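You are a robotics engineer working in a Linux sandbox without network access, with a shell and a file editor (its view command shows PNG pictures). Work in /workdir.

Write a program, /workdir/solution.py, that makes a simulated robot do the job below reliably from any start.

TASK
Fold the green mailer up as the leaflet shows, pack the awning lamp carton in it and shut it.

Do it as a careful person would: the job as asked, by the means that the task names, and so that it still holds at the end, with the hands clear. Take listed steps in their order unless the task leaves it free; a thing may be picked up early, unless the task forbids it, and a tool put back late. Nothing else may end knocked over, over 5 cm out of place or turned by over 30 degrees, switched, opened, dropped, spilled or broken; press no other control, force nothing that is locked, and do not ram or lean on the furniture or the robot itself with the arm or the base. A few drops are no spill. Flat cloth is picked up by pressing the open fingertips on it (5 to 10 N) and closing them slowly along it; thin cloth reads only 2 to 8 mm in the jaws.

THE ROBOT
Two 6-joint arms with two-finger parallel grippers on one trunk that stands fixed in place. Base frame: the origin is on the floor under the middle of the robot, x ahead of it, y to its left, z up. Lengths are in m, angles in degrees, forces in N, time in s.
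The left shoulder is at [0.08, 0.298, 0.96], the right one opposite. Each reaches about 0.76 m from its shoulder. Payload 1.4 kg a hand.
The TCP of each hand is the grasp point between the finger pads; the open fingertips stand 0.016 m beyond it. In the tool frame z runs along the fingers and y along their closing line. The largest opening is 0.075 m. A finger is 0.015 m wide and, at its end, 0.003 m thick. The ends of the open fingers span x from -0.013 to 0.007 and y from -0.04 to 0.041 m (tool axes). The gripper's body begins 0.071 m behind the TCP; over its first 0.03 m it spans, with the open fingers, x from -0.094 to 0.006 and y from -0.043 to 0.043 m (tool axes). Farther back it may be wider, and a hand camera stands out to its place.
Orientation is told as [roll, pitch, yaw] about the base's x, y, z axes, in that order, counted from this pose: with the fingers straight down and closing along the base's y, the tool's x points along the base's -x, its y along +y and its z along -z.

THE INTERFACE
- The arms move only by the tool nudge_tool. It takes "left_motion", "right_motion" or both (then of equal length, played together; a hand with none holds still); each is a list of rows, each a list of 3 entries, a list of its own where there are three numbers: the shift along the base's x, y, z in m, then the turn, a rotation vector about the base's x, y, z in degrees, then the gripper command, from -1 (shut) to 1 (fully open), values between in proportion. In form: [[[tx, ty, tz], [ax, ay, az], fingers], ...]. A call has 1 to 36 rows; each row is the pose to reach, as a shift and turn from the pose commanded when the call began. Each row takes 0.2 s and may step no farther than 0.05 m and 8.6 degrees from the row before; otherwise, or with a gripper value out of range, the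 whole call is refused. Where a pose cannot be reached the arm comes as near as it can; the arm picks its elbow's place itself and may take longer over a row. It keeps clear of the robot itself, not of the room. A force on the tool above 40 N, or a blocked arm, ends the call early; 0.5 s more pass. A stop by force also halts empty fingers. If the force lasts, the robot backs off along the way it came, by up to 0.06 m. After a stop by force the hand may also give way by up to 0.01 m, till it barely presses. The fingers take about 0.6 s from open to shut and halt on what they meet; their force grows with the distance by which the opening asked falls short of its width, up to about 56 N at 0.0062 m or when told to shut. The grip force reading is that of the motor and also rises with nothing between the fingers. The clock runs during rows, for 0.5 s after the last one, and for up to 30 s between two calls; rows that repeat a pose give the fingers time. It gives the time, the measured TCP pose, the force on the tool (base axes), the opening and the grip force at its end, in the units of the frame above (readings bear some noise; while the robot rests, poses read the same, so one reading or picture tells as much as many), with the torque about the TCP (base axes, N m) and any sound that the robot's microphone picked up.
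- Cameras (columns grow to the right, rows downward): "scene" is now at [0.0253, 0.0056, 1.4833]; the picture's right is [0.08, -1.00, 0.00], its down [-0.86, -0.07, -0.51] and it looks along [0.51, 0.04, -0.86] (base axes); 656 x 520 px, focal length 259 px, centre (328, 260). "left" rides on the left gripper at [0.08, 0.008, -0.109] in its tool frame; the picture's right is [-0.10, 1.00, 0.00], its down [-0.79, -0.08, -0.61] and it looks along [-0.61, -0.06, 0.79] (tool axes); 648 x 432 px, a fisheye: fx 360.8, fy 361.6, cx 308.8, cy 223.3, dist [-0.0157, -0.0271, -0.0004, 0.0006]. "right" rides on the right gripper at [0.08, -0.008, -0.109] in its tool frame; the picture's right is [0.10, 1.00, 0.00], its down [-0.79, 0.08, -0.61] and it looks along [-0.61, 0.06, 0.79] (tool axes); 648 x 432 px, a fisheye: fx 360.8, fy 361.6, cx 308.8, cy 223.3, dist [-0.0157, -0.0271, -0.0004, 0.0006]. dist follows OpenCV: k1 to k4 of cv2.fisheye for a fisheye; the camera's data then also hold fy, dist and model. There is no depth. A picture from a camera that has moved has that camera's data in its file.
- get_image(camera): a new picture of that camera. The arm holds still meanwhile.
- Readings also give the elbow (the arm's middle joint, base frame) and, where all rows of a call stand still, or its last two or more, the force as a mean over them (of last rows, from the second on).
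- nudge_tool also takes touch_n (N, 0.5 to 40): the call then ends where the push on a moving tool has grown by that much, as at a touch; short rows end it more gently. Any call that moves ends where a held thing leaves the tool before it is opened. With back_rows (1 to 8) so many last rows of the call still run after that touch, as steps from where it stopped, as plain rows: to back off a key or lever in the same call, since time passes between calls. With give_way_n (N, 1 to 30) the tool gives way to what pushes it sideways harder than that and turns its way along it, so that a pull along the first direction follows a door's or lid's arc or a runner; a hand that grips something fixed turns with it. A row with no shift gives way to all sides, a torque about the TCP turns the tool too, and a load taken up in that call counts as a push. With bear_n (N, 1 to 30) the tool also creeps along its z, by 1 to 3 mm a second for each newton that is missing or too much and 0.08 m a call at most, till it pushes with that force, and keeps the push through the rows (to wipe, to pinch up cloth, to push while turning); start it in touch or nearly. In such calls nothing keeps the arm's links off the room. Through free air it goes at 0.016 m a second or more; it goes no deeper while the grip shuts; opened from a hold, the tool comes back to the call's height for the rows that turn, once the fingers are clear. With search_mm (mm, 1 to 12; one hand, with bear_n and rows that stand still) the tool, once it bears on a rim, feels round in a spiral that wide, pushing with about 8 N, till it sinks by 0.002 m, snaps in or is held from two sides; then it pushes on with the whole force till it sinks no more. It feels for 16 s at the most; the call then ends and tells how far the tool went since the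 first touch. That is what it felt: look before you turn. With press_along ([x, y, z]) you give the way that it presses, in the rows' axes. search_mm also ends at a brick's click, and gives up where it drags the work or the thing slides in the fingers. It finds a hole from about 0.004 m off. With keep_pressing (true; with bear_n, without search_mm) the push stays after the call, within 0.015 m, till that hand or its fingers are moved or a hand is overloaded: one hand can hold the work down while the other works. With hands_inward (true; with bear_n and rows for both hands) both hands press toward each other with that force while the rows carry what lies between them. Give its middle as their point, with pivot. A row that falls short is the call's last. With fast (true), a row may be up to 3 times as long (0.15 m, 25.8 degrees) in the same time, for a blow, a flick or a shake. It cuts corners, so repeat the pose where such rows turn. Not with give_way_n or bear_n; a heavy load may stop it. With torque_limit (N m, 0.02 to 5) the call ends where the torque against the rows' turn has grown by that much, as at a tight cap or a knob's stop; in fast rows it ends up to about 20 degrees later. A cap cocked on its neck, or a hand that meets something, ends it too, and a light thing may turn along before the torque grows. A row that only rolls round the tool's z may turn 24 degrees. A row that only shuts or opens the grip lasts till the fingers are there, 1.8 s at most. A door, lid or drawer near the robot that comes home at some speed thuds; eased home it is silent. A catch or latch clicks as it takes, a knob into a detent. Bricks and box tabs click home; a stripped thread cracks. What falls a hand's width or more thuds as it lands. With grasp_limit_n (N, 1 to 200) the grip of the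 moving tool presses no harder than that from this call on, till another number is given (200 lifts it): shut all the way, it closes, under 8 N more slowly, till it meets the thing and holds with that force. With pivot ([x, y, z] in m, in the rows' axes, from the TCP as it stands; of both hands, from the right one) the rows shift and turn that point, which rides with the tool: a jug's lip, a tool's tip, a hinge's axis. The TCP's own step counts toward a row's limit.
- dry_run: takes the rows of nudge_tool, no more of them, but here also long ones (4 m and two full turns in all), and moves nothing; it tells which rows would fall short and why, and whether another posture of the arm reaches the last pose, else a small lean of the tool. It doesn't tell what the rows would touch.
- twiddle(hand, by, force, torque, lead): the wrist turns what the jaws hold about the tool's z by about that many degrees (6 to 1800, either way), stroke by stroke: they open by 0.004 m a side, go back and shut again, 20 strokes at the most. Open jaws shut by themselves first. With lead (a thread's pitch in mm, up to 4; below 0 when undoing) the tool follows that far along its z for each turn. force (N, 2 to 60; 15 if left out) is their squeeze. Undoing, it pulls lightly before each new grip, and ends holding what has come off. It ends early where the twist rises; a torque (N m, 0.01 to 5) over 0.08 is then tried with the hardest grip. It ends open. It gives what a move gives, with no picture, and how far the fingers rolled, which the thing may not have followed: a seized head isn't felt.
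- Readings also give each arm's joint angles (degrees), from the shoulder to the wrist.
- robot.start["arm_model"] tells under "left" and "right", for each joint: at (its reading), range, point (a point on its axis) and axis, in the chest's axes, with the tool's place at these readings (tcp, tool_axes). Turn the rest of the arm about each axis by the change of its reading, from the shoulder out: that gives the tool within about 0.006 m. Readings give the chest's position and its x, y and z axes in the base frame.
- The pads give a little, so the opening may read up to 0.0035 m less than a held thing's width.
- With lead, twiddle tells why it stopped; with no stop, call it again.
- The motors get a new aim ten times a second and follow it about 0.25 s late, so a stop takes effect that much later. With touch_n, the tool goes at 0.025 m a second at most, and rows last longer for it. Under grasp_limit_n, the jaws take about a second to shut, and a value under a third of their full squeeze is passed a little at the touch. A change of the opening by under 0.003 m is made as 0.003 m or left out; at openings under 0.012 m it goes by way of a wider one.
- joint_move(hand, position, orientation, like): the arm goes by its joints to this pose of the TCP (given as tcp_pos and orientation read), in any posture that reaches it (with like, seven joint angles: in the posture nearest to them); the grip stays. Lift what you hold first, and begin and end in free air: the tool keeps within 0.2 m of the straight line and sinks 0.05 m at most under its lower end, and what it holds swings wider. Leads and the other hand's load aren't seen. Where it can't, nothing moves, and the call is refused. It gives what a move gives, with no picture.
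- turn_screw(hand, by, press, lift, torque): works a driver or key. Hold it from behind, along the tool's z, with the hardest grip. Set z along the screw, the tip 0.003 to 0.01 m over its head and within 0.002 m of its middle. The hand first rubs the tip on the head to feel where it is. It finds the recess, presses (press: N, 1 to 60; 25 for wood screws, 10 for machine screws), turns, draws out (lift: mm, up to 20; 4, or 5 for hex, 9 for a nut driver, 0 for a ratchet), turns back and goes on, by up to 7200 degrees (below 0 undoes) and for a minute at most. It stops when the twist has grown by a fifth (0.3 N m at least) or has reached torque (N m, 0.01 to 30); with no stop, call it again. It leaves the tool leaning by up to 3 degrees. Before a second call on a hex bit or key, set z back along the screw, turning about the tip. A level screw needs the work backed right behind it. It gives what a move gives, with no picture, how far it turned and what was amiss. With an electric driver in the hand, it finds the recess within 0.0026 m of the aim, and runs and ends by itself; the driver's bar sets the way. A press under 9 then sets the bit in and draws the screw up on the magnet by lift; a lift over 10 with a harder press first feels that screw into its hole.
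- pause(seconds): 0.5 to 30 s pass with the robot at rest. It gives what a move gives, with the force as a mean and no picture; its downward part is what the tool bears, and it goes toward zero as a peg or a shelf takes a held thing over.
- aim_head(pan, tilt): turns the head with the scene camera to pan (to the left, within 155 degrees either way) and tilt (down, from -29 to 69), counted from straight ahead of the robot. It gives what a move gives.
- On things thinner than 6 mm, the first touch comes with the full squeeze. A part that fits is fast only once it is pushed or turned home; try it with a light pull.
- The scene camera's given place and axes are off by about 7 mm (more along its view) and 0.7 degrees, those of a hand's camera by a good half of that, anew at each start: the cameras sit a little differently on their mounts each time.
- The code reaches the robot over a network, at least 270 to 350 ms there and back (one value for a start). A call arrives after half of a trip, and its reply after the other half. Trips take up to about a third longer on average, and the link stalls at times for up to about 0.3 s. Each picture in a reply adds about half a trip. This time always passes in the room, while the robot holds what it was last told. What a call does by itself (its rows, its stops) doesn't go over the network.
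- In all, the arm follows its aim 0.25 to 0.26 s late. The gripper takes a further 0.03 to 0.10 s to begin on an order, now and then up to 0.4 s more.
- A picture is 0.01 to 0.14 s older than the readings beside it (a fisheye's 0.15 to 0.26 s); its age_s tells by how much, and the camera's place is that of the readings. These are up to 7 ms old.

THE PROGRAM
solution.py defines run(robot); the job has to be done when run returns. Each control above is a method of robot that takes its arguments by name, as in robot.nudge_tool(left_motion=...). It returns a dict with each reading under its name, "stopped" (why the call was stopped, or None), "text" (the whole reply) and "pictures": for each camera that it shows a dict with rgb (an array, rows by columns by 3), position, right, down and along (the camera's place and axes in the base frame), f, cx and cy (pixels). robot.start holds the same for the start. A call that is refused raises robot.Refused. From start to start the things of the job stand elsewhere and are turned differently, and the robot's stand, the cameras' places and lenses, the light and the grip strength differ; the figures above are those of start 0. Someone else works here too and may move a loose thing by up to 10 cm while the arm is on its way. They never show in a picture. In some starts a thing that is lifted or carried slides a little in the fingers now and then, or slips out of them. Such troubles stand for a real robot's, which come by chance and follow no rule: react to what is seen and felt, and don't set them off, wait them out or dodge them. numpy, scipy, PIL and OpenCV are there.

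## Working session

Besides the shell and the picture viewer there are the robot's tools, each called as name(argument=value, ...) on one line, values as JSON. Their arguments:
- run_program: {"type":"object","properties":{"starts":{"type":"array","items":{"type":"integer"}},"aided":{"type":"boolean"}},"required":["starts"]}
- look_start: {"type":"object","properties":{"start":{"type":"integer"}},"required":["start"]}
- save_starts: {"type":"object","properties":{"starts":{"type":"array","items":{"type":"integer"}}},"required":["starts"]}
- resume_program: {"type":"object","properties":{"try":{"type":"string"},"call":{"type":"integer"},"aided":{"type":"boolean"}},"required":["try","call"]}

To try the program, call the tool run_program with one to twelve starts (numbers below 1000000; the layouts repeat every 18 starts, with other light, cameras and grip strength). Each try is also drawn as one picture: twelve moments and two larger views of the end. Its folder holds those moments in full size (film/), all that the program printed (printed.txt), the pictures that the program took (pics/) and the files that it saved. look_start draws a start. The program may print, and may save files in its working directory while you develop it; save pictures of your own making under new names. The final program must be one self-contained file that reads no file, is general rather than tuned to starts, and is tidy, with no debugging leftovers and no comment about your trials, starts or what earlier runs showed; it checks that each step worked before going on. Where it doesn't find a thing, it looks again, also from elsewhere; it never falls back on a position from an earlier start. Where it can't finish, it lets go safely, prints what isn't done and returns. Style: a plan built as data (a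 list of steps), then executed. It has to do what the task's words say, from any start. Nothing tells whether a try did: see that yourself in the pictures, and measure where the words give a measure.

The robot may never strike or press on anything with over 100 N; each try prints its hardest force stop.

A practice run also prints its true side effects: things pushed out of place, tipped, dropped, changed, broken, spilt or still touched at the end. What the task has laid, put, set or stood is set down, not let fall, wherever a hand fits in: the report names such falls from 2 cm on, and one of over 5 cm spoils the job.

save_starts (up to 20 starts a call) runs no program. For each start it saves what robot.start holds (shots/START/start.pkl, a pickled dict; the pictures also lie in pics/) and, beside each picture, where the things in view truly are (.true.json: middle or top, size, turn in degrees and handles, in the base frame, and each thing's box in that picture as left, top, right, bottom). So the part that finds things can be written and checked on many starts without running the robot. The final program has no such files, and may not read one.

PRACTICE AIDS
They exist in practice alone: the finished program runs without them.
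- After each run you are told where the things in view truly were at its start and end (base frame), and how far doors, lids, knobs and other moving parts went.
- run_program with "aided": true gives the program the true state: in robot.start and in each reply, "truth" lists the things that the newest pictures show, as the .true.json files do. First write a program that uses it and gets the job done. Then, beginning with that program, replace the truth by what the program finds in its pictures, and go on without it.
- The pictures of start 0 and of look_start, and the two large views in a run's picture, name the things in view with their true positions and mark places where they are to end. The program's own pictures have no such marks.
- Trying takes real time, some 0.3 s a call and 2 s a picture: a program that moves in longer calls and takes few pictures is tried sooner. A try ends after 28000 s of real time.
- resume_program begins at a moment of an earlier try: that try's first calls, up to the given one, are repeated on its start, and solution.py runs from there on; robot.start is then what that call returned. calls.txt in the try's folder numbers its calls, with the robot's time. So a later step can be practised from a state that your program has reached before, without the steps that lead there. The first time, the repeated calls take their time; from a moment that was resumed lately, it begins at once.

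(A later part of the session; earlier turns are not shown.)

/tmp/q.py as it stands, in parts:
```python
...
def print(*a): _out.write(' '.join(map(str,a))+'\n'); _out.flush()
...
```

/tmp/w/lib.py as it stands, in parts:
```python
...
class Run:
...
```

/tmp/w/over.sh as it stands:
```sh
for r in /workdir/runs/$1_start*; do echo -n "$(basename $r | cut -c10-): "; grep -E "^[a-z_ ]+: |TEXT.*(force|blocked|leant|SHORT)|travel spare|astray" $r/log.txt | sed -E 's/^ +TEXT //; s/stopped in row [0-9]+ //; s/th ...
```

run_program(starts=[200,202,209,211,212,214,206,203,199,204,207,208], aided=true)

```text
start 200: the program ran to its end; ended at 991 s after 447 calls; force stops 0; side effects: none; picture: runs/048_start200/film.png
truly, at the start (base frame, m): green mailer middle [0.342, 0.139, 0.741], turned -78.0 degrees; awning lamp carton middle [0.614, -0.012, 0.756], turned 179.0 degrees; green mailer inside top [0.346, 0.139, 0.743], turned -78.0 degrees; green mailer left outer wall middle [0.314, 0.276, 0.741], turned to 0.0 degrees (shut 90.0, open 0.0); green mailer left wall top middle [0.308, 0.31, 0.741], turned to 0.0 degrees (shut 90.0, open 0.0); green mailer left front ear middle [0.221, 0.251, 0.741], turned to -0.0 degrees (shut 90.0, open 0.0); green mailer left inner wall middle [0.301, 0.344, 0.741], turned to 0.0 degrees (shut 90.0, open 0.0); green mailer left back ear middle [0.41, 0.29, 0.741], turned to 0.0 degrees (shut 90.0, open 0.0); green mailer front wall middle [0.247, 0.119, 0.741], turned to 0.0 degrees (shut 90.0, open 0.0); green mailer back wall middle [0.439, 0.158, 0.741], turned to -0.0 degrees (shut 90.0, open 0.0); green mailer left lid wing middle [0.51, 0.296, 0.741], turned to 0.0 degrees (shut 90.0, open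 0.0); green mailer lid middle [0.533, 0.177, 0.741], turned to -0.0 degrees (shut 90.0, open 0.0); green mailer right outer wall middle [0.37, 0.001, 0.741], turned to 0.0 degrees (shut 90.0, open 0.0); green mailer right front ear middle [0.274, -0.013, 0.741], turned to -0.0 degrees (shut 90.0, open 0.0); green mailer right back ear middle [0.464, 0.026, 0.741], turned to 0.0 degrees (shut 90.0, open 0.0); green mailer right wall top middle [0.377, -0.033, 0.741], turned to 0.0 degrees (shut 90.0, open 0.0)
truly, at the end (base frame, m): green mailer left wall top middle [0.395, 0.238, 0.804], turned to 93.9 degrees (shut 90.0, open 0.0); green mailer left outer wall middle [0.396, 0.241, 0.773], turned to 89.6 degrees (shut 90.0, open 0.0); green mailer left inner wall middle [0.393, 0.234, 0.773], turned to 85.4 degrees (shut 90.0, open 0.0); green mailer left lid wing middle [0.39, 0.225, 0.779], turned to 103.0 degrees (shut 90.0, open 0.0); green mailer front wall middle [0.292, 0.167, 0.773], turned to 89.4 degrees (shut 90.0, open 0.0); green mailer tuck flap middle [0.295, 0.165, 0.772], turned to 88.1 degrees (shut 90.0, open 0.0); green mailer lid middle [0.355, 0.14, 0.802], turned to 91.5 degrees (shut 90.0, open 0.0)
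truly, parts that move: green mailer left outer wall turns from 90 (shut) to 0 (open) degrees: 0 at the start, 0 to 95.1 on the way, 89.6 at the end; green mailer left wall top turns from 90 (shut) to 0 (open) degrees: 0 at the start, -0.2 to 99.4 on the way, 93.9 at the end; green mailer left front ear turns from 90 (shut) to 0 (open) degrees: -0 at the start, -40.8 to 172 on the way, 89.6 at the end; green mailer left inner wall turns from 90 (shut) to 0 (open) degrees: 0 at the start, -0.1 to 108.3 on the way, 85.4 at the end; green mailer left back ear turns from 90 (shut) to 0 (open) degrees: 0 at the start, 0 to 169.8 on the way, 89.6 at the end; green mailer front wall turns from 90 (shut) to 0 (open) degrees: 0 at the start, 0 to 149.9 on the way, 89.4 at the end; green mailer back wall turns from 90 (shut) to 0 (open) degrees: -0 at the start, -0.3 to 91.2 on the way, 90.6 at the end; green mailer left lid wing turns from 90 (shut) to 0 (open) degrees: 0 at the start, 0 to 172 on the way, 103 at the end

start 202: the program ran to its end; ended at 1013 s after 473 calls; force stops 1, the hardest at 47 N; side effects: case bit was pushed out of place; picture: runs/048_start202/film.png
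truly, at the start (base frame, m): green mailer middle [0.422, 0.079, 0.741], turned -110.0 degrees; awning lamp carton middle [0.738, -0.245, 0.756], turned -81.0 degrees; green mailer inside top [0.426, 0.078, 0.743], turned -110.0 degrees; green mailer left front ear middle [0.376, 0.239, 0.741], turned to -0.0 degrees (shut 90.0, open 0.0); green mailer left inner wall middle [0.492, 0.276, 0.741], turned to 0.0 degrees (shut 90.0, open 0.0); green mailer left wall top middle [0.481, 0.244, 0.741], turned to 0.0 degrees (shut 90.0, open 0.0); green mailer left outer wall middle [0.469, 0.211, 0.741], turned to 0.0 degrees (shut 90.0, open 0.0); green mailer front wall middle [0.33, 0.112, 0.741], turned to 0.0 degrees (shut 90.0, open 0.0); green mailer right inner wall middle [0.352, -0.118, 0.741], turned to 0.0 degrees (shut 90.0, open 0.0)
truly, at the end (base frame, m): green mailer left wall top middle [0.398, 0.252, 0.805], turned to 87.0 degrees (shut 90.0, open 0.0); green mailer left outer wall middle [0.399, 0.255, 0.773], turned to 89.6 degrees (shut 90.0, open 0.0); green mailer left inner wall middle [0.397, 0.248, 0.774], turned to 92.4 degrees (shut 90.0, open 0.0); green mailer left lid wing middle [0.393, 0.239, 0.779], turned to 103.0 degrees (shut 90.0, open 0.0); green mailer front wall middle [0.296, 0.18, 0.773], turned to 89.4 degrees (shut 90.0, open 0.0); green mailer tuck flap middle [0.299, 0.179, 0.772], turned to 88.1 degrees (shut 90.0, open 0.0); green mailer lid middle [0.359, 0.154, 0.802], turned to 91.5 degrees (shut 90.0, open 0.0)
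truly, parts that move: green mailer left front ear turns from 90 (shut) to 0 (open) degrees: -0 at the start, -40.2 to 172 on the way, 89.6 at the end; green mailer left inner wall turns from 90 (shut) to 0 (open) degrees: 0 at the start, 0 to 109.4 on the way, 92.4 at the end; green mailer left wall top turns from 90 (shut) to 0 (open) degrees: 0 at the start, -1.5 to 98.6 on the way, 87 at the end; green mailer left outer wall turns from 90 (shut) to 0 (open) degrees: 0 at the start, 0 to 94.5 on the way, 89.6 at the end; green mailer front wall turns from 90 (shut) to 0 (open) degrees: 0 at the start, 0 to 149.8 on the way, 89.4 at the end; green mailer right inner wall turns from 90 (shut) to 0 (open) degrees: 0 at the start, 0 to 106.3 on the way, 94 at the end; green mailer left back ear turns from 90 (shut) to 0 (open) degrees: 0 at the start, 0 to 169.8 on the way, 89.6 at the end; green mailer left lid wing turns from 90 (shut) to 0 (open) degrees: 0 at the start, 0 to 172 on the way, 103 at the end

start 209: the program ran to its end; ended at 980 s after 450 calls; force stops 0; side effects: none; picture: runs/048_start209/film.png
truly, at the start (base frame, m): green mailer middle [0.288, 0.057, 0.741], turned -103.0 degrees; awning lamp carton middle [0.482, -0.116, 0.759], turned -83.0 degrees; green mailer inside top [0.291, 0.056, 0.743], turned -103.0 degrees; green mailer left back ear middle [0.412, 0.167, 0.741], turned to 0.0 degrees (shut 90.0, open 0.0); green mailer left outer wall middle [0.319, 0.194, 0.742], turned to -0.0 degrees (shut 90.0, open 0.0); green mailer left wall top middle [0.327, 0.228, 0.742], turned to -0.0 degrees (shut 90.0, open 0.0); green mailer left inner wall middle [0.335, 0.261, 0.742], turned to -0.0 degrees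 (shut 90.0, open 0.0); green mailer back wall middle [0.383, 0.035, 0.741], turned to -0.0 degrees (shut 90.0, open 0.0); green mailer left front ear middle [0.224, 0.211, 0.742], turned to -0.0 degrees (shut 90.0, open 0.0); green mailer left lid wing middle [0.506, 0.131, 0.741], turned to 0.0 degrees (shut 90.0, open 0.0); green mailer front wall middle [0.192, 0.08, 0.742], turned to 0.0 degrees (shut 90.0, open 0.0); green mailer lid middle [0.477, 0.013, 0.741], turned to -0.0 degrees (shut 90.0, open 0.0); green mailer right back ear middle [0.351, -0.096, 0.741], turned to 0.0 degrees (shut 90.0, open 0.0); green mailer right outer wall middle [0.256, -0.079, 0.741], turned to 0.0 degrees (shut 90.0, open 0.0); green mailer tuck flap middle [0.567, -0.008, 0.741], turned to 0.0 degrees (shut 90.0, open 0.0); green mailer right lid wing middle [0.451, -0.104, 0.741], turned to -0.0 degrees (shut 90.0, open 0.0)
truly, at the end (base frame, m): green mailer middle [0.338, 0.15, 0.741], turned -110.0 degrees; green mailer left wall top middle [0.373, 0.249, 0.804], turned to 92.9 degrees (shut 90.0, open 0.0); green mailer left outer wall middle [0.375, 0.252, 0.773], turned to 89.6 degrees (shut 90.0, open 0.0); green mailer left inner wall middle [0.372, 0.245, 0.773], turned to 86.5 degrees (shut 90.0, open 0.0); green mailer left lid wing middle [0.369, 0.236, 0.779], turned to 103.0 degrees (shut 90.0, open 0.0); green mailer front wall middle [0.275, 0.173, 0.773], turned to 89.4 degrees (shut 90.0, open 0.0); drill bit middle [0.415, -0.21, 0.743], turned -7.0 degrees; green mailer lid middle [0.339, 0.15, 0.802], turned to 91.5 degrees (shut 90.0, open 0.0)
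truly, parts that move: green mailer left back ear turns from 90 (shut) to 0 (open) degrees: 0 at the start, 0 to 172 on the way, 89.6 at the end; green mailer left outer wall turns from 90 (shut) to 0 (open) degrees: -0 at the start, -0 to 96.8 on the way, 89.6 at the end; green mailer left wall top turns from 90 (shut) to 0 (open) degrees: -0 at the start, -0.3 to 98.2 on the way, 92.9 at the end; green mailer left inner wall turns from 90 (shut) to 0 (open) degrees: -0 at the start, -0 to 110.5 on the way, 86.5 at the end; green mailer back wall turns from 90 (shut) to 0 (open) degrees: -0 at the start, -0.5 to 91.2 on the way, 90.6 at the end; green mailer left front ear turns from 90 (shut) to 0 (open) degrees: -0 at the start, -43.9 to 172 on the way, 89.6 at the end; green mailer left lid wing turns from 90 (shut) to 0 (open) degrees: 0 at the start, 0 to 172 on the way, 103 at the end; green mailer front wall turns from 90 (shut) to 0 (open) degrees: 0 at the start, 0 to 150.7 on the way, 89.4 at the end

start 211: the program ran to its end; ended at 976 s after 437 calls; force stops 0; side effects: none; picture: runs/048_start211/film.png
truly, at the start (base frame, m): green mailer middle [0.307, 0.184, 0.741], turned -85.0 degrees; awning lamp carton middle [0.704, -0.133, 0.756], turned 59.0 degrees; green mailer inside top [0.311, 0.184, 0.743], turned -85.0 degrees; green mailer left outer wall middle [0.295, 0.323, 0.741], turned to 0.0 degrees (shut 90.0, open 0.0); green mailer left wall top middle [0.292, 0.358, 0.741], turned to 0.0 degrees (shut 90.0, open 0.0); green mailer left back ear middle [0.392, 0.326, 0.741], turned to 0.0 degrees (shut 90.0, open 0.0); green mailer left front ear middle [0.199, 0.31, 0.741], turned to -0.0 degrees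 (shut 90.0, open 0.0); green mailer back wall middle [0.405, 0.192, 0.741], turned to -0.0 degrees (shut 90.0, open 0.0); green mailer front wall middle [0.21, 0.175, 0.741], turned to 0.0 degrees (shut 90.0, open 0.0); green mailer left inner wall middle [0.289, 0.392, 0.741], turned to 0.0 degrees (shut 90.0, open 0.0); green mailer left lid wing middle [0.492, 0.321, 0.741], turned to 0.0 degrees (shut 90.0, open 0.0); green mailer lid middle [0.501, 0.201, 0.741], turned to -0.0 degrees (shut 90.0, open 0.0); green mailer right outer wall middle [0.319, 0.044, 0.741], turned to 0.0 degrees (shut 90.0, open 0.0); green mailer right back ear middle [0.415, 0.058, 0.741], turned to 0.0 degrees (shut 90.0, open 0.0); green mailer right front ear middle [0.223, 0.041, 0.741], turned to -0.0 degrees (shut 90.0, open 0.0); green mailer right wall top middle [0.322, 0.01, 0.741], turned to 0.0 degrees (shut 90.0, open 0.0)
truly, at the end (base frame, m): green mailer left wall top middle [0.392, 0.25, 0.804], turned to 91.6 degrees (shut 90.0, open 0.0); green mailer left outer wall middle [0.393, 0.253, 0.773], turned to 89.6 degrees (shut 90.0, open 0.0); green mailer left inner wall middle [0.391, 0.246, 0.773], turned to 87.7 degrees (shut 90.0, open 0.0); green mailer left lid wing middle [0.387, 0.237, 0.779], turned to 103.0 degrees (shut 90.0, open 0.0); green mailer front wall middle [0.291, 0.176, 0.773], turned to 89.4 degrees (shut 90.0, open 0.0); green mailer tuck flap middle [0.294, 0.175, 0.772], turned to 88.1 degrees (shut 90.0, open 0.0); green mailer lid middle [0.354, 0.152, 0.802], turned to 91.5 degrees (shut 90.0, open 0.0)
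truly, parts that move: green mailer left outer wall turns from 90 (shut) to 0 (open) degrees: 0 at the start, 0 to 95.4 on the way, 89.6 at the end; green mailer left wall top turns from 90 (shut) to 0 (open) degrees: 0 at the start, -0.2 to 99 on the way, 91.6 at the end; green mailer left back ear turns from 90 (shut) to 0 (open) degrees: 0 at the start, 0 to 169.8 on the way, 89.6 at the end; green mailer left front ear turns from 90 (shut) to 0 (open) degrees: -0 at the start, -35.7 to 172 on the way, 89.6 at the end; green mailer back wall turns from 90 (shut) to 0 (open) degrees: -0 at the start, -0.5 to 91.2 on the way, 90.6 at the end; green mailer front wall turns from 90 (shut) to 0 (open) degrees: 0 at the start, 0 to 148.7 on the way, 89.4 at the end; green mailer left inner wall turns from 90 (shut) to 0 (open) degrees: 0 at the start, 0 to 109.1 on the way, 87.7 at the end; green mailer left lid wing turns from 90 (shut) to 0 (open) degrees: 0 at the start, 0 to 172 on the way, 103 at the end

start 212: the program ran to its end; ended at 975 s after 427 calls; force stops 0; side effects: none; picture: runs/048_start212/film.png
truly, at the start (base frame, m): green mailer middle [0.248, 0.164, 0.741], turned -89.0 degrees; awning lamp carton middle [0.602, -0.141, 0.756], turned 173.0 degrees; green mailer inside top [0.252, 0.164, 0.743], turned -89.0 degrees; green mailer left back ear middle [0.343, 0.3, 0.741], turned to 0.0 degrees (shut 90.0, open 0.0); green mailer left outer wall middle [0.246, 0.304, 0.741], turned to 0.0 degrees (shut 90.0, open 0.0); green mailer left wall top middle [0.246, 0.339, 0.741], turned to 0.0 degrees (shut 90.0, open 0.0); green mailer back wall middle [0.346, 0.166, 0.741], turned to -0.0 degrees (shut 90.0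, open 0.0); green mailer left inner wall middle [0.245, 0.374, 0.741], turned to 0.0 degrees (shut 90.0, open 0.0); green mailer left lid wing middle [0.442, 0.288, 0.741], turned to 0.0 degrees (shut 90.0, open 0.0); green mailer left front ear middle [0.149, 0.298, 0.741], turned to -0.0 degrees (shut 90.0, open 0.0); green mailer lid middle [0.442, 0.167, 0.741], turned to -0.0 degrees (shut 90.0, open 0.0); green mailer front wall middle [0.15, 0.163, 0.741], turned to 0.0 degrees (shut 90.0, open 0.0); green mailer right back ear middle [0.346, 0.031, 0.741], turned to 0.0 degrees (shut 90.0, open 0.0); green mailer right outer wall middle [0.25, 0.024, 0.741], turned to 0.0 degrees (shut 90.0, open 0.0); green mailer tuck flap middle [0.535, 0.168, 0.741], turned to -0.0 degrees (shut 90.0, open 0.0); green mailer right lid wing middle [0.446, 0.046, 0.741], turned to 0.0 degrees (shut 90.0, open 0.0)
truly, at the end (base frame, m): green mailer left wall top middle [0.38, 0.252, 0.804], turned to 93.5 degrees (shut 90.0, open 0.0); green mailer left outer wall middle [0.381, 0.255, 0.773], turned to 89.6 degrees (shut 90.0, open 0.0); green mailer left inner wall middle [0.378, 0.249, 0.773], turned to 85.8 degrees (shut 90.0, open 0.0); green mailer left lid wing middle [0.375, 0.24, 0.779], turned to 103.0 degrees (shut 90.0, open 0.0); green mailer front wall middle [0.281, 0.176, 0.773], turned to 89.4 degrees (shut 90.0, open 0.0); green mailer lid middle [0.345, 0.153, 0.802], turned to 91.5 degrees (shut 90.0, open 0.0)
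truly, parts that move: green mailer left back ear turns from 90 (shut) to 0 (open) degrees: 0 at the start, 0 to 172 on the way, 89.6 at the end; green mailer left outer wall turns from 90 (shut) to 0 (open) degrees: 0 at the start, -0.1 to 96.7 on the way, 89.6 at the end; green mailer left wall top turns from 90 (shut) to 0 (open) degrees: 0 at the start, -0.3 to 94.9 on the way, 93.5 at the end; green mailer back wall turns from 90 (shut) to 0 (open) degrees: -0 at the start, -0.5 to 91.2 on the way, 90.6 at the end; green mailer left inner wall turns from 90 (shut) to 0 (open) degrees: 0 at the start, 0 to 108.3 on the way, 85.8 at the end; green mailer left lid wing turns from 90 (shut) to 0 (open) degrees: 0 at the start, 0 to 172 on the way, 103 at the end; green mailer left front ear turns from 90 (shut) to 0 (open) degrees: -0 at the start, -28.9 to 172 on the way, 89.6 at the end; green mailer lid turns from 90 (shut) to 0 (open) degrees: -0 at the start, -21.9 to 91.5 on the way, 91.5 at the end

start 214: the program ran to its end; ended at 978 s after 429 calls; force stops 0; side effects: none; picture: runs/048_start214/film.png
truly, at the start (base frame, m): green mailer middle [0.32, 0.164, 0.741], turned -64.0 degrees; awning lamp carton middle [0.633, -0.252, 0.756], turned -169.0 degrees; green mailer inside top [0.324, 0.166, 0.743], turned -64.0 degrees; green mailer back wall middle [0.408, 0.207, 0.741], turned to -0.0 degrees (shut 90.0, open 0.0); green mailer left outer wall middle [0.259, 0.29, 0.741], turned to 0.0 degrees (shut 90.0, open 0.0); green mailer left back ear middle [0.348, 0.328, 0.741], turned to 0.0 degrees (shut 90.0, open 0.0); green mailer left wall top middle [0.244, 0.321, 0.741], turned to 0.0 degrees (shut 90.0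, open 0.0); green mailer front wall middle [0.232, 0.121, 0.741], turned to 0.0 degrees (shut 90.0, open 0.0); green mailer left front ear middle [0.174, 0.243, 0.741], turned to -0.0 degrees (shut 90.0, open 0.0); green mailer left inner wall middle [0.228, 0.352, 0.741], turned to 0.0 degrees (shut 90.0, open 0.0); green mailer lid middle [0.495, 0.249, 0.741], turned to -0.0 degrees (shut 90.0, open 0.0); green mailer left lid wing middle [0.444, 0.358, 0.741], turned to 0.0 degrees (shut 90.0, open 0.0); green mailer right outer wall middle [0.382, 0.038, 0.741], turned to 0.0 degrees (shut 90.0, open 0.0); green mailer right back ear middle [0.466, 0.085, 0.741], turned to 0.0 degrees (shut 90.0, open 0.0); green mailer right front ear middle [0.292, 0.001, 0.741], turned to -0.0 degrees (shut 90.0, open 0.0); green mailer right wall top middle [0.397, 0.007, 0.741], turned to 0.0 degrees (shut 90.0, open 0.0)
truly, at the end (base frame, m): green mailer left wall top middle [0.393, 0.246, 0.804], turned to 93.7 degrees (shut 90.0, open 0.0); green mailer left outer wall middle [0.394, 0.249, 0.773], turned to 89.6 degrees (shut 90.0, open 0.0); green mailer left inner wall middle [0.392, 0.243, 0.773], turned to 85.7 degrees (shut 90.0, open 0.0); green mailer left lid wing middle [0.388, 0.234, 0.779], turned to 103.0 degrees (shut 90.0, open 0.0); green mailer front wall middle [0.292, 0.173, 0.773], turned to 89.4 degrees (shut 90.0, open 0.0); green mailer lid middle [0.355, 0.148, 0.802], turned to 91.5 degrees (shut 90.0, open 0.0); drill bit middle [0.465, -0.21, 0.743], turned -7.0 degrees
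truly, parts that move: green mailer back wall turns from 90 (shut) to 0 (open) degrees: -0 at the start, -0.5 to 91.2 on the way, 90.6 at the end; green mailer left outer wall turns from 90 (shut) to 0 (open) degrees: 0 at the start, 0 to 95.4 on the way, 89.6 at the end; green mailer left back ear turns from 90 (shut) to 0 (open) degrees: 0 at the start, 0 to 172 on the way, 89.6 at the end; green mailer left wall top turns from 90 (shut) to 0 (open) degrees: 0 at the start, -0.2 to 99.4 on the way, 93.7 at the end; green mailer front wall turns from 90 (shut) to 0 (open) degrees: 0 at the start, 0 to 158.6 on the way, 89.4 at the end; green mailer left front ear turns from 90 (shut) to 0 (open) degrees: -0 at the start, -70.5 to 172 on the way, 89.6 at the end; green mailer left inner wall turns from 90 (shut) to 0 (open) degrees: 0 at the start, 0 to 105.9 on the way, 85.7 at the end; green mailer lid turns from 90 (shut) to 0 (open) degrees: -0 at the start, -21.9 to 91.5 on the way, 91.5 at the end

start 206: the program ran to its end; ended at 1041 s after 453 calls; force stops 0; side effects: none; picture: runs/048_start206/film.png
truly, at the start (base frame, m): green mailer middle [0.274, 0.272, 0.741], turned -112.0 degrees; awning lamp carton middle [0.669, -0.167, 0.756], turned 47.0 degrees; green mailer inside top [0.278, 0.27, 0.743], turned -112.0 degrees; green mailer right back ear middle [0.313, 0.111, 0.741], turned to 0.0 degrees (shut 90.0, open 0.0); green mailer right inner wall middle [0.196, 0.078, 0.741], turned to 0.0 degrees (shut 90.0, open 0.0); green mailer right wall top middle [0.209, 0.11, 0.741], turned to 0.0 degrees (shut 90.0, open 0.0); green mailer left outer wall middle [0.326, 0.402, 0.741], turned to 0.0 degrees (shut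 90.0, open 0.0); green mailer left back ear middle [0.414, 0.361, 0.741], turned to 0.0 degrees (shut 90.0, open 0.0); green mailer right outer wall middle [0.222, 0.142, 0.741], turned to 0.0 degrees (shut 90.0, open 0.0); drill bit middle [0.415, -0.06, 0.743], turned -7.0 degrees; green mailer back wall middle [0.365, 0.235, 0.741], turned to -0.0 degrees (shut 90.0, open 0.0); green mailer left wall top middle [0.339, 0.434, 0.741], turned to 0.0 degrees (shut 90.0, open 0.0); green mailer right lid wing middle [0.411, 0.087, 0.741], turned to 0.0 degrees (shut 90.0, open 0.0); green mailer left inner wall middle [0.352, 0.466, 0.741], turned to 0.0 degrees (shut 90.0, open 0.0); green mailer left front ear middle [0.235, 0.433, 0.741], turned to -0.0 degrees (shut 90.0, open 0.0); green mailer front wall middle [0.183, 0.308, 0.741], turned to 0.0 degrees (shut 90.0, open 0.0)
truly, at the end (base frame, m): green mailer middle [0.4, 0.255, 0.741], turned -82.0 degrees; awning lamp carton middle [0.669, -0.167, 0.756], turned 47.0 degrees; green mailer inside top [0.404, 0.255, 0.743], turned -82.0 degrees; green mailer left wall top middle [0.379, 0.404, 0.792], turned to 34.3 degrees (shut 90.0, open 0.0); green mailer left inner wall middle [0.383, 0.375, 0.805], turned to 78.6 degrees (shut 90.0, open 0.0); green mailer left front ear middle [0.348, 0.354, 0.772], turned to 89.4 degrees (shut 90.0, open 0.0); green mailer left outer wall middle [0.382, 0.383, 0.765], turned to 48.7 degrees (shut 90.0, open 0.0); green mailer left lid wing middle [0.453, 0.384, 0.871], turned to 0.1 degrees (shut 90.0, open 0.0); green mailer left back ear middle [0.423, 0.364, 0.773], turned to 89.3 degrees (shut 90.0, open 0.0); green mailer front wall middle [0.333, 0.246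, 0.773], turned to 88.9 degrees (shut 90.0, open 0.0); green mailer tuck flap middle [0.472, 0.265, 0.962], turned to 1.2 degrees (shut 90.0, open 0.0); green mailer lid middle [0.47, 0.265, 0.869], turned to 0.0 degrees (shut 90.0, open 0.0); green mailer back wall middle [0.467, 0.264, 0.773], turned to 88.0 degrees (shut 90.0, open 0.0)
truly, parts that move: green mailer right back ear turns from 90 (shut) to 0 (open) degrees: 0 at the start, 0 to 172 on the way, 89.6 at the end; green mailer right inner wall turns from 90 (shut) to 0 (open) degrees: 0 at the start, 0 to 109.8 on the way, 99 at the end; green mailer right wall top turns from 90 (shut) to 0 (open) degrees: 0 at the start, -0.2 to 99.1 on the way, 80.2 at the end; green mailer left outer wall turns from 90 (shut) to 0 (open) degrees: 0 at the start, 0 to 96.3 on the way, 48.7 at the end; green mailer left back ear turns from 90 (shut) to 0 (open) degrees: 0 at the start, 0 to 172 on the way, 89.3 at the end; green mailer right outer wall turns from 90 (shut) to 0 (open) degrees: 0 at the start, 0 to 92.4 on the way, 89.6 at the end; green mailer back wall turns from 90 (shut) to 0 (open) degrees: -0 at the start, -0.3 to 90.3 on the way, 88 at the end; green mailer left wall top turns from 90 (shut) to 0 (open) degrees: 0 at the start, -0.2 to 60.4 on the way, 34.3 at the end

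start 203: the program ran to its end; ended at 982 s after 448 calls; force stops 0; side effects: none; picture: runs/048_start203/film.png
truly, at the start (base frame, m): green mailer middle [0.271, 0.166, 0.741], turned -77.0 degrees; awning lamp carton middle [0.522, -0.092, 0.756], turned 15.0 degrees; green mailer inside top [0.275, 0.167, 0.743], turned -77.0 degrees; green mailer left outer wall middle [0.239, 0.303, 0.741], turned to 0.0 degrees (shut 90.0, open 0.0); green mailer left back ear middle [0.335, 0.319, 0.741], turned to 0.0 degrees (shut 90.0, open 0.0); green mailer left wall top middle [0.232, 0.337, 0.741], turned to 0.0 degrees (shut 90.0, open 0.0); green mailer back wall middle [0.366, 0.188, 0.741], turned to -0.0 degrees (shut 90.0, open 0.0); green mailer left inner wall middle [0.224, 0.37, 0.741], turned to 0.0 degrees (shut 90.0, open 0.0); green mailer left front ear middle [0.146, 0.276, 0.741], turned to -0.0 degrees (shut 90.0, open 0.0); green mailer left lid wing middle [0.435, 0.328, 0.741], turned to 0.0 degrees (shut 90.0, open 0.0); green mailer front wall middle [0.175, 0.144, 0.741], turned to 0.0 degrees (shut 90.0, open 0.0); green mailer lid middle [0.46, 0.21, 0.741], turned to -0.0 degrees (shut 90.0, open 0.0); drill bit middle [0.415, -0.16, 0.743], turned -7.0 degrees; green mailer right back ear middle [0.395, 0.056, 0.741], turned to 0.0 degrees (shut 90.0, open 0.0); green mailer right outer wall middle [0.302, 0.03, 0.741], turned to 0.0 degrees (shut 90.0, open 0.0); green mailer tuck flap middle [0.551, 0.23, 0.741], turned to -0.0 degrees (shut 90.0, open 0.0)
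truly, at the end (base frame, m): green mailer left wall top middle [0.389, 0.25, 0.804], turned to 93.5 degrees (shut 90.0, open 0.0); green mailer left outer wall middle [0.39, 0.254, 0.773], turned to 89.6 degrees (shut 90.0, open 0.0); green mailer left inner wall middle [0.388, 0.247, 0.773], turned to 85.9 degrees (shut 90.0, open 0.0); green mailer left lid wing middle [0.385, 0.238, 0.779], turned to 103.0 degrees (shut 90.0, open 0.0); green mailer front wall middle [0.292, 0.173, 0.773], turned to 89.4 degrees (shut 90.0, open 0.0); green mailer lid middle [0.356, 0.151, 0.802], turned to 91.5 degrees (shut 90.0, open 0.0); drill bit middle [0.415, -0.16, 0.743], turned -7.0 degrees
truly, parts that move: green mailer left outer wall turns from 90 (shut) to 0 (open) degrees: 0 at the start, 0 to 98.2 on the way, 89.6 at the end; green mailer left back ear turns from 90 (shut) to 0 (open) degrees: 0 at the start, 0 to 172 on the way, 89.6 at the end; green mailer left wall top turns from 90 (shut) to 0 (open) degrees: 0 at the start, -0.4 to 98.2 on the way, 93.5 at the end; green mailer back wall turns from 90 (shut) to 0 (open) degrees: -0 at the start, -0.5 to 91.2 on the way, 90.6 at the end; green mailer left inner wall turns from 90 (shut) to 0 (open) degrees: 0 at the start, 0 to 108.7 on the way, 85.9 at the end; green mailer left front ear turns from 90 (shut) to 0 (open) degrees: -0 at the start, -43.4 to 172 on the way, 89.6 at the end; green mailer left lid wing turns from 90 (shut) to 0 (open) degrees: 0 at the start, 0 to 172 on the way, 103 at the end; green mailer front wall turns from 90 (shut) to 0 (open) degrees: 0 at the start, 0 to 150.6 on the way, 89.4 at the end

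start 199: the program ran to its end; ended at 1126 s after 530 calls; force stops 0; side effects: none; picture: runs/048_start199/film.png
truly, at the start (base frame, m): green mailer middle [0.399, -0.088, 0.741], turned -133.0 degrees; awning lamp carton middle [0.488, -0.597, 0.756], turned 157.0 degrees; green mailer inside top [0.402, -0.09, 0.743], turned -133.0 degrees; green mailer right inner wall middle [0.257, -0.242, 0.741], turned to 0.0 degrees (shut 90.0, open 0.0); drill bit middle [0.322, -0.407, 0.743], turned -52.0 degrees; green mailer right back ear middle [0.379, -0.252, 0.741], turned to 0.0 degrees (shut 90.0, open 0.0); green mailer right wall top middle [0.28, -0.216, 0.741], turned to 0.0 degrees (shut 90.0, open 0.0); green mailer right outer wall middle [0.304, -0.191, 0.741], turned to 0.0 degrees (shut 90.0, open 0.0); green mailer right lid wing middle [0.461, -0.309, 0.741], turned to 0.0 degrees (shut 90.0, open 0.0); green mailer right front ear middle [0.236, -0.121, 0.741], turned to -0.0 degrees (shut 90.0, open 0.0); green mailer back wall middle [0.471, -0.154, 0.741], turned to -0.0 degrees (shut 90.0, open 0.0); green mailer lid middle [0.542, -0.219, 0.741], turned to -0.0 degrees (shut 90.0, open 0.0); green mailer front wall middle [0.327, -0.021, 0.741], turned to 0.0 degrees (shut 90.0, open 0.0); green mailer left front ear middle [0.419, 0.077, 0.741], turned to -0.0 degrees (shut 90.0, open 0.0); green mailer tuck flap middle [0.61, -0.282, 0.741], turned to -0.0 degrees (shut 90.0, open 0.0); green mailer left back ear middle [0.561, -0.054, 0.741], turned to 0.0 degrees (shut 90.0, open 0.0)
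truly, at the end (base frame, m): drill bit middle [0.322, -0.407, 0.743], turned -52.0 degrees; green mailer right wall top middle [0.395, -0.248, 0.805], turned to 90.0 degrees (shut 90.0, open 0.0); green mailer right outer wall middle [0.396, -0.251, 0.773], turned to 89.6 degrees (shut 90.0, open 0.0); green mailer right inner wall middle [0.393, -0.245, 0.773], turned to 89.3 degrees (shut 90.0, open 0.0); green mailer right lid wing middle [0.391, -0.239, 0.779], turned to 93.6 degrees (shut 90.0, open 0.0); green mailer front wall middle [0.292, -0.178, 0.773], turned to 89.4 degrees (shut 90.0, open 0.0); green mailer tuck flap middle [0.295, -0.177, 0.772], turned to 88.2 degrees (shut 90.0, open 0.0); green mailer lid middle [0.354, -0.151, 0.802], turned to 91.4 degrees (shut 90.0, open 0.0)
truly, parts that move: green mailer right inner wall turns from 90 (shut) to 0 (open) degrees: 0 at the start, 0 to 106.1 on the way, 89.3 at the end; green mailer right back ear turns from 90 (shut) to 0 (open) degrees: 0 at the start, 0 to 172 on the way, 89.6 at the end; green mailer right wall top turns from 90 (shut) to 0 (open) degrees: 0 at the start, -1.1 to 97.9 on the way, 90 at the end; green mailer right outer wall turns from 90 (shut) to 0 (open) degrees: 0 at the start, 0 to 96.1 on the way, 89.6 at the end; green mailer right lid wing turns from 90 (shut) to 0 (open) degrees: 0 at the start, 0 to 172 on the way, 93.6 at the end; green mailer right front ear turns from 90 (shut) to 0 (open) degrees: -0 at the start, -37.6 to 172 on the way, 89.6 at the end; green mailer back wall turns from 90 (shut) to 0 (open) degrees: -0 at the start, -0 to 91.2 on the way, 90.7 at the end; green mailer lid turns from 90 (shut) to 0 (open) degrees: -0 at the start, -19.7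 to 91.4 on the way, 91.4 at the end

start 204: the program ran to its end; ended at 973 s after 435 calls; force stops 0; side effects: none; picture: runs/048_start204/film.png
truly, at the start (base frame, m): green mailer middle [0.261, 0.07, 0.741], turned -108.0 degrees; awning lamp carton middle [0.536, -0.078, 0.759], turned -94.0 degrees; green mailer inside top [0.265, 0.069, 0.743], turned -108.0 degrees; green mailer left back ear middle [0.395, 0.167, 0.741], turned to 0.0 degrees (shut 90.0, open 0.0); green mailer left outer wall middle [0.305, 0.203, 0.742], turned to -0.0 degrees (shut 90.0, open 0.0); green mailer left wall top middle [0.316, 0.236, 0.742], turned to -0.0 degrees (shut 90.0, open 0.0); green mailer left inner wall middle [0.327, 0.268, 0.742], turned to -0.0 degrees (shut 90.0, open 0.0); green mailer left lid wing middle [0.485, 0.122, 0.741], turned to 0.0 degrees (shut 90.0, open 0.0); green mailer back wall middle [0.354, 0.039, 0.741], turned to -0.0 degrees (shut 90.0, open 0.0); green mailer left front ear middle [0.212, 0.228, 0.742], turned to -0.0 degrees (shut 90.0, open 0.0); green mailer lid middle [0.445, 0.008, 0.741], turned to -0.0 degrees (shut 90.0, open 0.0); green mailer front wall middle [0.168, 0.101, 0.742], turned to 0.0 degrees (shut 90.0, open 0.0); green mailer tuck flap middle [0.533, -0.021, 0.741], turned to -0.0 degrees (shut 90.0, open 0.0); green mailer right back ear middle [0.31, -0.089, 0.741], turned to 0.0 degrees (shut 90.0, open 0.0); green mailer right outer wall middle [0.217, -0.063, 0.741], turned to 0.0 degrees (shut 90.0, open 0.0); green mailer right lid wing middle [0.409, -0.106, 0.741], turned to 0.0 degrees (shut 90.0, open 0.0)
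truly, at the end (base frame, m): green mailer left wall top middle [0.389, 0.227, 0.805], turned to 87.0 degrees (shut 90.0, open 0.0); green mailer left outer wall middle [0.391, 0.23, 0.773], turned to 89.6 degrees (shut 90.0, open 0.0); green mailer left inner wall middle [0.388, 0.223, 0.774], turned to 92.4 degrees (shut 90.0, open 0.0); green mailer left lid wing middle [0.384, 0.214, 0.779], turned to 103.0 degrees (shut 90.0, open 0.0); green mailer front wall middle [0.286, 0.158, 0.773], turned to 89.4 degrees (shut 90.0, open 0.0); green mailer lid middle [0.347, 0.13, 0.802], turned to 91.5 degrees (shut 90.0, open 0.0); drill bit middle [0.415, -0.21, 0.743], turned -7.0 degrees
truly, parts that move: green mailer left back ear turns from 90 (shut) to 0 (open) degrees: 0 at the start, 0 to 172 on the way, 89.6 at the end; green mailer left outer wall turns from 90 (shut) to 0 (open) degrees: -0 at the start, -0.2 to 95.3 on the way, 89.6 at the end; green mailer left wall top turns from 90 (shut) to 0 (open) degrees: -0 at the start, -0.2 to 98.6 on the way, 87 at the end; green mailer left inner wall turns from 90 (shut) to 0 (open) degrees: -0 at the start, -0 to 109.9 on the way, 92.4 at the end; green mailer left lid wing turns from 90 (shut) to 0 (open) degrees: 0 at the start, 0 to 172 on the way, 103 at the end; green mailer back wall turns from 90 (shut) to 0 (open) degrees: -0 at the start, -0.5 to 91.2 on the way, 90.5 at the end; green mailer left front ear turns from 90 (shut) to 0 (open) degrees: -0 at the start, -68.5 to 172 on the way, 89.6 at the end; green mailer lid turns from 90 (shut) to 0 (open) degrees: -0 at the start, -20.2 to 91.5 on the way, 91.5 at the end

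start 207: the program ran to its end; ended at 952 s after 429 calls; force stops 0; side effects: none; picture: runs/048_start207/film.png
truly, at the start (base frame, m): green mailer middle [0.292, 0.256, 0.741], turned -86.0 degrees; awning lamp carton middle [0.645, -0.24, 0.756], turned -47.0 degrees; green mailer inside top [0.296, 0.256, 0.743], turned -86.0 degrees; green mailer back wall middle [0.39, 0.263, 0.741], turned to -0.0 degrees (shut 90.0, open 0.0); green mailer front wall middle [0.194, 0.25, 0.741], turned to 0.0 degrees (shut 90.0, open 0.0); green mailer right outer wall middle [0.301, 0.116, 0.741], turned to 0.0 degrees (shut 90.0, open 0.0); green mailer right back ear middle [0.397, 0.128, 0.741], turned to 0.0 degrees (shut 90.0, open 0.0); green mailer left outer wall middle [0.282, 0.396, 0.741], turned to 0.0 degrees (shut 90.0, open 0.0); drill bit middle [0.415, -0.16, 0.743], turned -7.0 degrees; green mailer right wall top middle [0.303, 0.082, 0.741], turned to 0.0 degrees (shut 90.0, open 0.0); green mailer left back ear middle [0.379, 0.397, 0.741], turned to 0.0 degrees (shut 90.0, open 0.0); green mailer right front ear middle [0.204, 0.115, 0.741], turned to -0.0 degrees (shut 90.0, open 0.0); green mailer lid middle [0.486, 0.269, 0.741], turned to -0.0 degrees (shut 90.0, open 0.0); green mailer left front ear middle [0.186, 0.384, 0.741], turned to -0.0 degrees (shut 90.0, open 0.0); green mailer left wall top middle [0.28, 0.431, 0.741], turned to 0.0 degrees (shut 90.0, open 0.0); green mailer right inner wall middle [0.305, 0.047, 0.741], turned to 0.0 degrees (shut 90.0, open 0.0)
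truly, at the end (base frame, m): green mailer left wall top middle [0.408, 0.247, 0.805], turned to 86.6 degrees (shut 90.0, open 0.0); green mailer left outer wall middle [0.409, 0.25, 0.773], turned to 89.6 degrees (shut 90.0, open 0.0); green mailer left inner wall middle [0.406, 0.244, 0.774], turned to 92.7 degrees (shut 90.0, open 0.0); green mailer left lid wing middle [0.403, 0.235, 0.779], turned to 103.0 degrees (shut 90.0, open 0.0); green mailer front wall middle [0.305, 0.176, 0.773], turned to 89.4 degrees (shut 90.0, open 0.0); green mailer tuck flap middle [0.308, 0.175, 0.772], turned to 88.1 degrees (shut 90.0, open 0.0); green mailer lid middle [0.368, 0.15, 0.802], turned to 91.5 degrees (shut 90.0, open 0.0)
truly, parts that move: green mailer back wall turns from 90 (shut) to 0 (open) degrees: -0 at the start, -0.6 to 91.2 on the way, 90.6 at the end; green mailer front wall turns from 90 (shut) to 0 (open) degrees: 0 at the start, 0 to 156.5 on the way, 89.4 at the end; green mailer right outer wall turns from 90 (shut) to 0 (open) degrees: 0 at the start, 0 to 93.3 on the way, 89.6 at the end; green mailer right back ear turns from 90 (shut) to 0 (open) degrees: 0 at the start, 0 to 172 on the way, 89.6 at the end; green mailer left outer wall turns from 90 (shut) to 0 (open) degrees: 0 at the start, -0.1 to 95.2 on the way, 89.6 at the end; green mailer right wall top turns from 90 (shut) to 0 (open) degrees: 0 at the start, -0.1 to 99.3 on the way, 80.7 at the end; green mailer left back ear turns from 90 (shut) to 0 (open) degrees: 0 at the start, 0 to 171.9 on the way, 89.6 at the end; green mailer right front ear turns from 90 (shut) to 0 (open) degrees: -0 at the start, -63.9 to 172 on the way, 89.6 at the end

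start 208: the program ran to its end; ended at 1000 s after 448 calls; force stops 0; side effects: none; picture: runs/048_start208/film.png
truly, at the start (base frame, m): green mailer middle [0.277, 0.268, 0.741], turned -63.0 degrees; awning lamp carton middle [0.519, 0.036, 0.756], turned 37.0 degrees; green mailer inside top [0.281, 0.27, 0.743], turned -63.0 degrees; green mailer back wall middle [0.365, 0.313, 0.741], turned to -0.0 degrees (shut 90.0, open 0.0); green mailer left back ear middle [0.301, 0.432, 0.741], turned to 0.0 degrees (shut 90.0, open 0.0); green mailer lid middle [0.45, 0.357, 0.741], turned to -0.0 degrees (shut 90.0, open 0.0); green mailer left lid wing middle [0.396, 0.465, 0.741], turned to 0.0 degrees (shut 90.0, open 0.0); green mailer left outer wall middle [0.213, 0.392, 0.741], turned to 0.0 degrees (shut 90.0, open 0.0); green mailer left wall top middle [0.197, 0.423, 0.741], turned to 0.0 degrees (shut 90.0, open 0.0); green mailer tuck flap middle [0.532, 0.4, 0.741], turned to -0.0 degrees (shut 90.0, open 0.0); green mailer left inner wall middle [0.181, 0.454, 0.741], turned to 0.0 degrees (shut 90.0, open 0.0); green mailer right lid wing middle [0.507, 0.251, 0.741], turned to 0.0 degrees (shut 90.0, open 0.0); green mailer right back ear middle [0.425, 0.193, 0.741], turned to 0.0 degrees (shut 90.0, open 0.0); green mailer front wall middle [0.191, 0.223, 0.741], turned to 0.0 degrees (shut 90.0, open 0.0); green mailer left front ear middle [0.129, 0.343, 0.741], turned to -0.0 degrees (shut 90.0, open 0.0); green mailer right outer wall middle [0.342, 0.144, 0.741], turned to 0.0 degrees (shut 90.0, open 0.0)
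truly, at the end (base frame, m): green mailer left wall top middle [0.392, 0.247, 0.804], turned to 93.5 degrees (shut 90.0, open 0.0); green mailer left outer wall middle [0.393, 0.25, 0.773], turned to 89.6 degrees (shut 90.0, open 0.0); green mailer left inner wall middle [0.39, 0.243, 0.773], turned to 85.8 degrees (shut 90.0, open 0.0); green mailer left lid wing middle [0.387, 0.234, 0.779], turned to 103.0 degrees (shut 90.0, open 0.0); green mailer front wall middle [0.29, 0.175, 0.773], turned to 89.4 degrees (shut 90.0, open 0.0); green mailer tuck flap middle [0.293, 0.173, 0.772], turned to 88.1 degrees (shut 90.0, open 0.0); green mailer lid middle [0.353, 0.149, 0.802], turned to 91.5 degrees (shut 90.0, open 0.0)
truly, parts that move: green mailer back wall turns from 90 (shut) to 0 (open) degrees: -0 at the start, -0.5 to 91.2 on the way, 90.6 at the end; green mailer left back ear turns from 90 (shut) to 0 (open) degrees: 0 at the start, 0 to 171 on the way, 89.6 at the end; green mailer lid turns from 90 (shut) to 0 (open) degrees: -0 at the start, -20.2 to 91.5 on the way, 91.5 at the end; green mailer left lid wing turns from 90 (shut) to 0 (open) degrees: 0 at the start, 0 to 172 on the way, 103 at the end; green mailer left outer wall turns from 90 (shut) to 0 (open) degrees: 0 at the start, 0 to 96.1 on the way, 89.6 at the end; green mailer left wall top turns from 90 (shut) to 0 (open) degrees: 0 at the start, -0.3 to 98.7 on the way, 93.5 at the end; green mailer tuck flap turns from 90 (shut) to 0 (open) degrees: -0 at the start, -0 to 115.2 on the way, 88.1 at the end; green mailer left inner wall turns from 90 (shut) to 0 (open) degrees: 0 at the start, 0 to 108.1 on the way, 85.8 at the end
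```

```bash
cd /workdir; sh /tmp/w/over.sh 048
```

```text
199: drag: jaws have missed card;410 right hand SHORT: row 1 (row 1: arm would meet robot's body; short by 0;pack: right hand was stopped;411 right hand SHORT: row 4 (row 4: arm would meet robot's body; short by 0;431 right hand SHORT: row 2 (row 2: arm would meet robot's body; short by 0;pack: right hand was stopped;432 right hand SHORT: row 4 (row 4: arm would meet robot's body; short by 0;439 right hand SHORT: row 1 (r R: drag r right inner;pack r;real 5425 cpu 83 
200: carry: right hand was stopped;carry: jaws are empty;carry: jaws are empty;set_aside: carton has slipped from jaws; R: set_aside r;real 4921 cpu 68 
202: 426 right hand SHORT: row 11 (row 11: arm would meet robot's body; short by;427 (right hand): force on tool passed its limit at 47 N (readings are from; R: pry l left inner;pack r;real 4949 cpu 76 
203: pack: something has been moved; R: pack r;real 4982 cpu 72 
204:  R: real 5026 cpu 69 
206: lock_wall: left tabs have not clicked;lock_wall: left tabs have not clicked;roll near side wall in: lock_wall has not worked;lock_wall: left tabs have not clicked;lock_wall: left tabs have not clicked;roll near side wall in: lock_wall has not worked;lock_wall: left tabs have not clicked;lock_wall: left tabs have not clicked;roll near side wall in: lock_wall has not worked; R: lock_wall l;lock_wall l;lock_wall l;real 5493 cpu 72 
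207:  R: real 4936 cpu 71 
208:  R: real 5085 cpu 68 
209:  R: real 5010 cpu 75 
211:  R: pack r;real 4908 cpu 70 
212: 144 left hand SHORT: row 34 (row 34: arm would meet robot's body; short by ;145 left hand SHORT: row 1 (row 1: arm would meet robot's body; short by 0.; R: real 4928 cpu 76 
214:  R: real 4960 cpu 70 
```

```bash
cd /workdir; grep -n -B12 -A12 "force on the tool" runs/048_start202/log.txt | cut -c1-200
```

```text
261-      packing -0.139
262-      aside 0.001
263-    look 411 r [627,157] box[0,-5]+1 carton[-3,-2]+1 RT:93/85 
264-    look 414 r [604,156] box[0,-5]+1 carton[-3,-1]+0 RT:93/85 
265-== pack r [416] 862s @378,147,-108  
266-      packing -0.004
267-      aside 0.011
268-    look 417 r [605,147] box[0,-5]+1 carton[-3,0]-0 RT:93/85 
269-  taken [421] 873s @378,147,-108 r[293,328,12]w57 
270-    look 423 r [471,245] box[0,-5]+1 RT:93/85 
271-   TEXT 426 right hand SHORT: row 11 (row 11: the arm would meet the robot's body; short by 0.006 m and 0.0 degrees)
272-  set [426] 886s @378,147,-108 r[377,44,21]w55 
273:   TEXT 427 stopped in row 3 (right hand): the force on the tool passed its limit at 47 N (the readings are from after the stop) (hand on the robot's body)
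274-    look 427 r [499,268] box[0,-5]+1 carton[0,1]+0 RT:93/85 
275-== pack r [429] 887s @378,147,-108  
276-      packing 0.005
277-  renewed True [431] 892s @378,147,-108 r[376,59,70]w75 
278-    look 431 r [542,215] box[0,-5]+1 carton[-1,1]-0 RT:93/85 
279-  taken [435] 898s @378,147,-108 r[376,57,8]w51 
280-    look 437 r [234,24] box[-1,-5]+1 RT:93/85 
281-  set [440] 911s @378,147,-108 r[9,-13,13]w51 
282-  packed 0.6 [ 1. -9.] [443] 917s @375,148,-109  
283-    look 443 r [449,331] box[0,-4]+2 RT:94/85 
284-STAGE 13 shut the lid
285-== close_lid l [445] 917s @375,148,-109  
```

View /workdir/runs/048_start202/film.png

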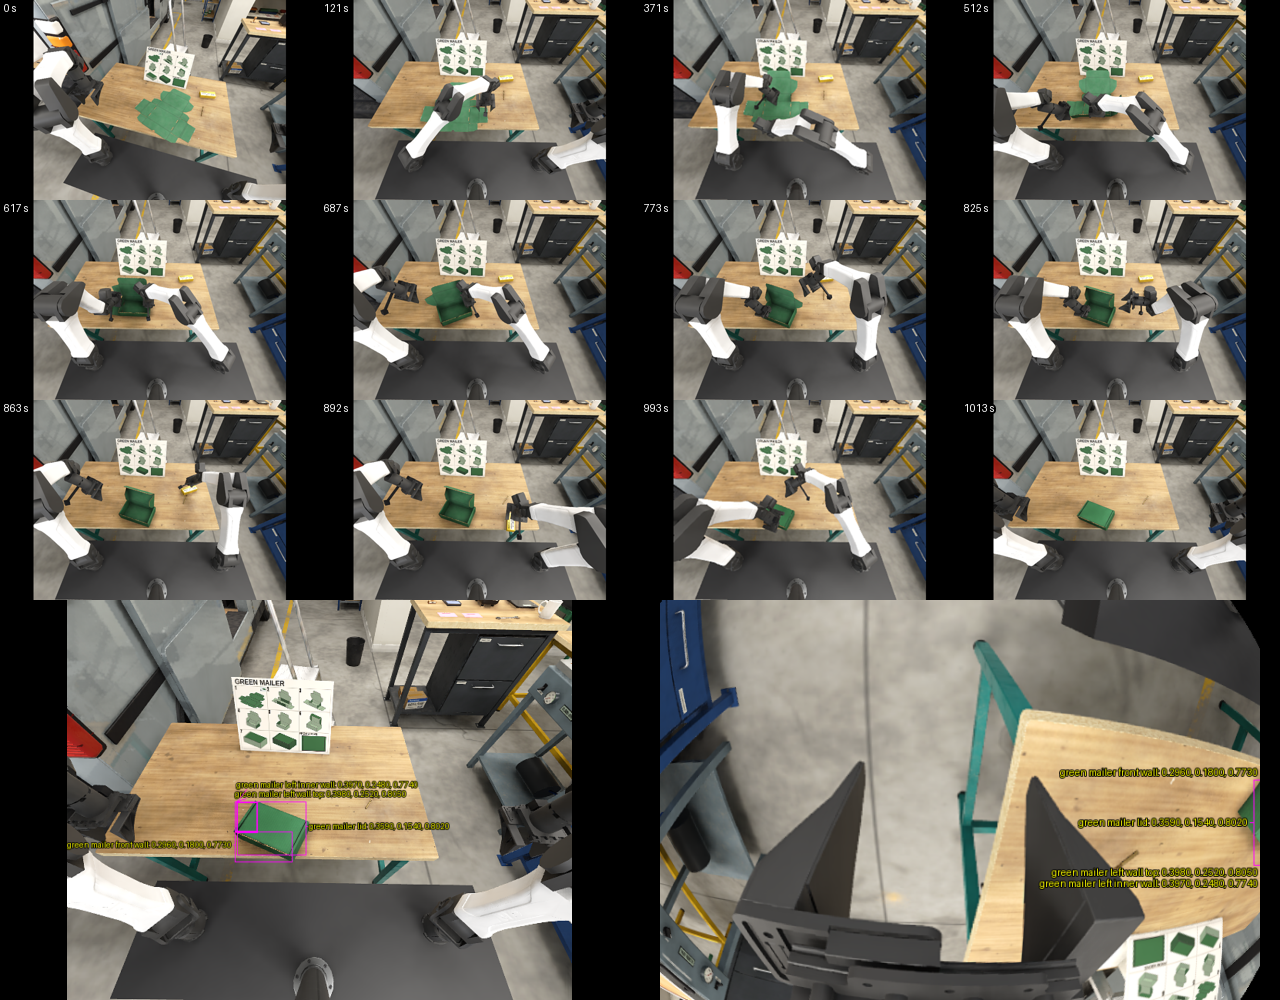

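```bash
cd /workdir; cat > /tmp/w/t_bit.py <<'EOF'
exec(open('/tmp/w/lib.py').read())
import sys
R=Run(sys.argv[1]); last={}
for c in sorted(R.log):
    for t in R.log[c]['r'].get('truth') or []:
        if 'bit' in t['name'] or 'carton' in t['name']:
            v=(round(t['centre'][0]*1e3),round(t['centre'][1]*1e3),round(t['yaw']))
            if t['name'] not in last or np.abs(np.subtract(v,last[t['name']])).max()>3: print(c,t['name'],v,t.get('size') if t['name'] not in last else ''); last[t['name']]=v
EOF
python3 /tmp/w/t_bit.py 048_start202; awk '/STAGE 12/,/== pack r \[416/' runs/048_start202/log.txt | cut -c1-160
```

```text
1 awning lamp carton (738, -245, -81) [0.13, 0.052, 0.032]
65 drill bit (565, -210, -7) [0.104, 0.006, 0.007]
408 awning lamp carton (666, -250, -81) 
414 awning lamp carton (608, -258, -67) 
414 drill bit (522, -218, -25) 
422 awning lamp carton (601, -260, -61) 
422 drill bit (515, -221, -33) 
423 awning lamp carton (309, -227, -10) 
426 awning lamp carton (320, -229, -9) 
436 awning lamp carton (325, -228, -9) 
437 awning lamp carton (338, 158, 56) 
438 awning lamp carton (335, 154, 56) 
440 awning lamp carton (370, 148, 56) 
460 awning lamp carton (357, 155, 53) 
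461 awning lamp carton (352, 156, 52) 
STAGE 12 pack the carton
== pack r [403] 837s @378,147,-108  
      packing -0.242
      aside -0.118
    look 405 r [559,128] box[0,-5]+1 carton[-2,-2]+0 RT:93/85 
    look 408 r [559,142] box[0,-5]+1 carton[-2,-2]+0 RT:93/85 
== pack r [410] 850s @378,147,-108  
      packing -0.139
      aside 0.001
    look 411 r [627,157] box[0,-5]+1 carton[-3,-2]+1 RT:93/85 
    look 414 r [604,156] box[0,-5]+1 carton[-3,-1]+0 RT:93/85 
== pack r [416] 862s @378,147,-108  
```

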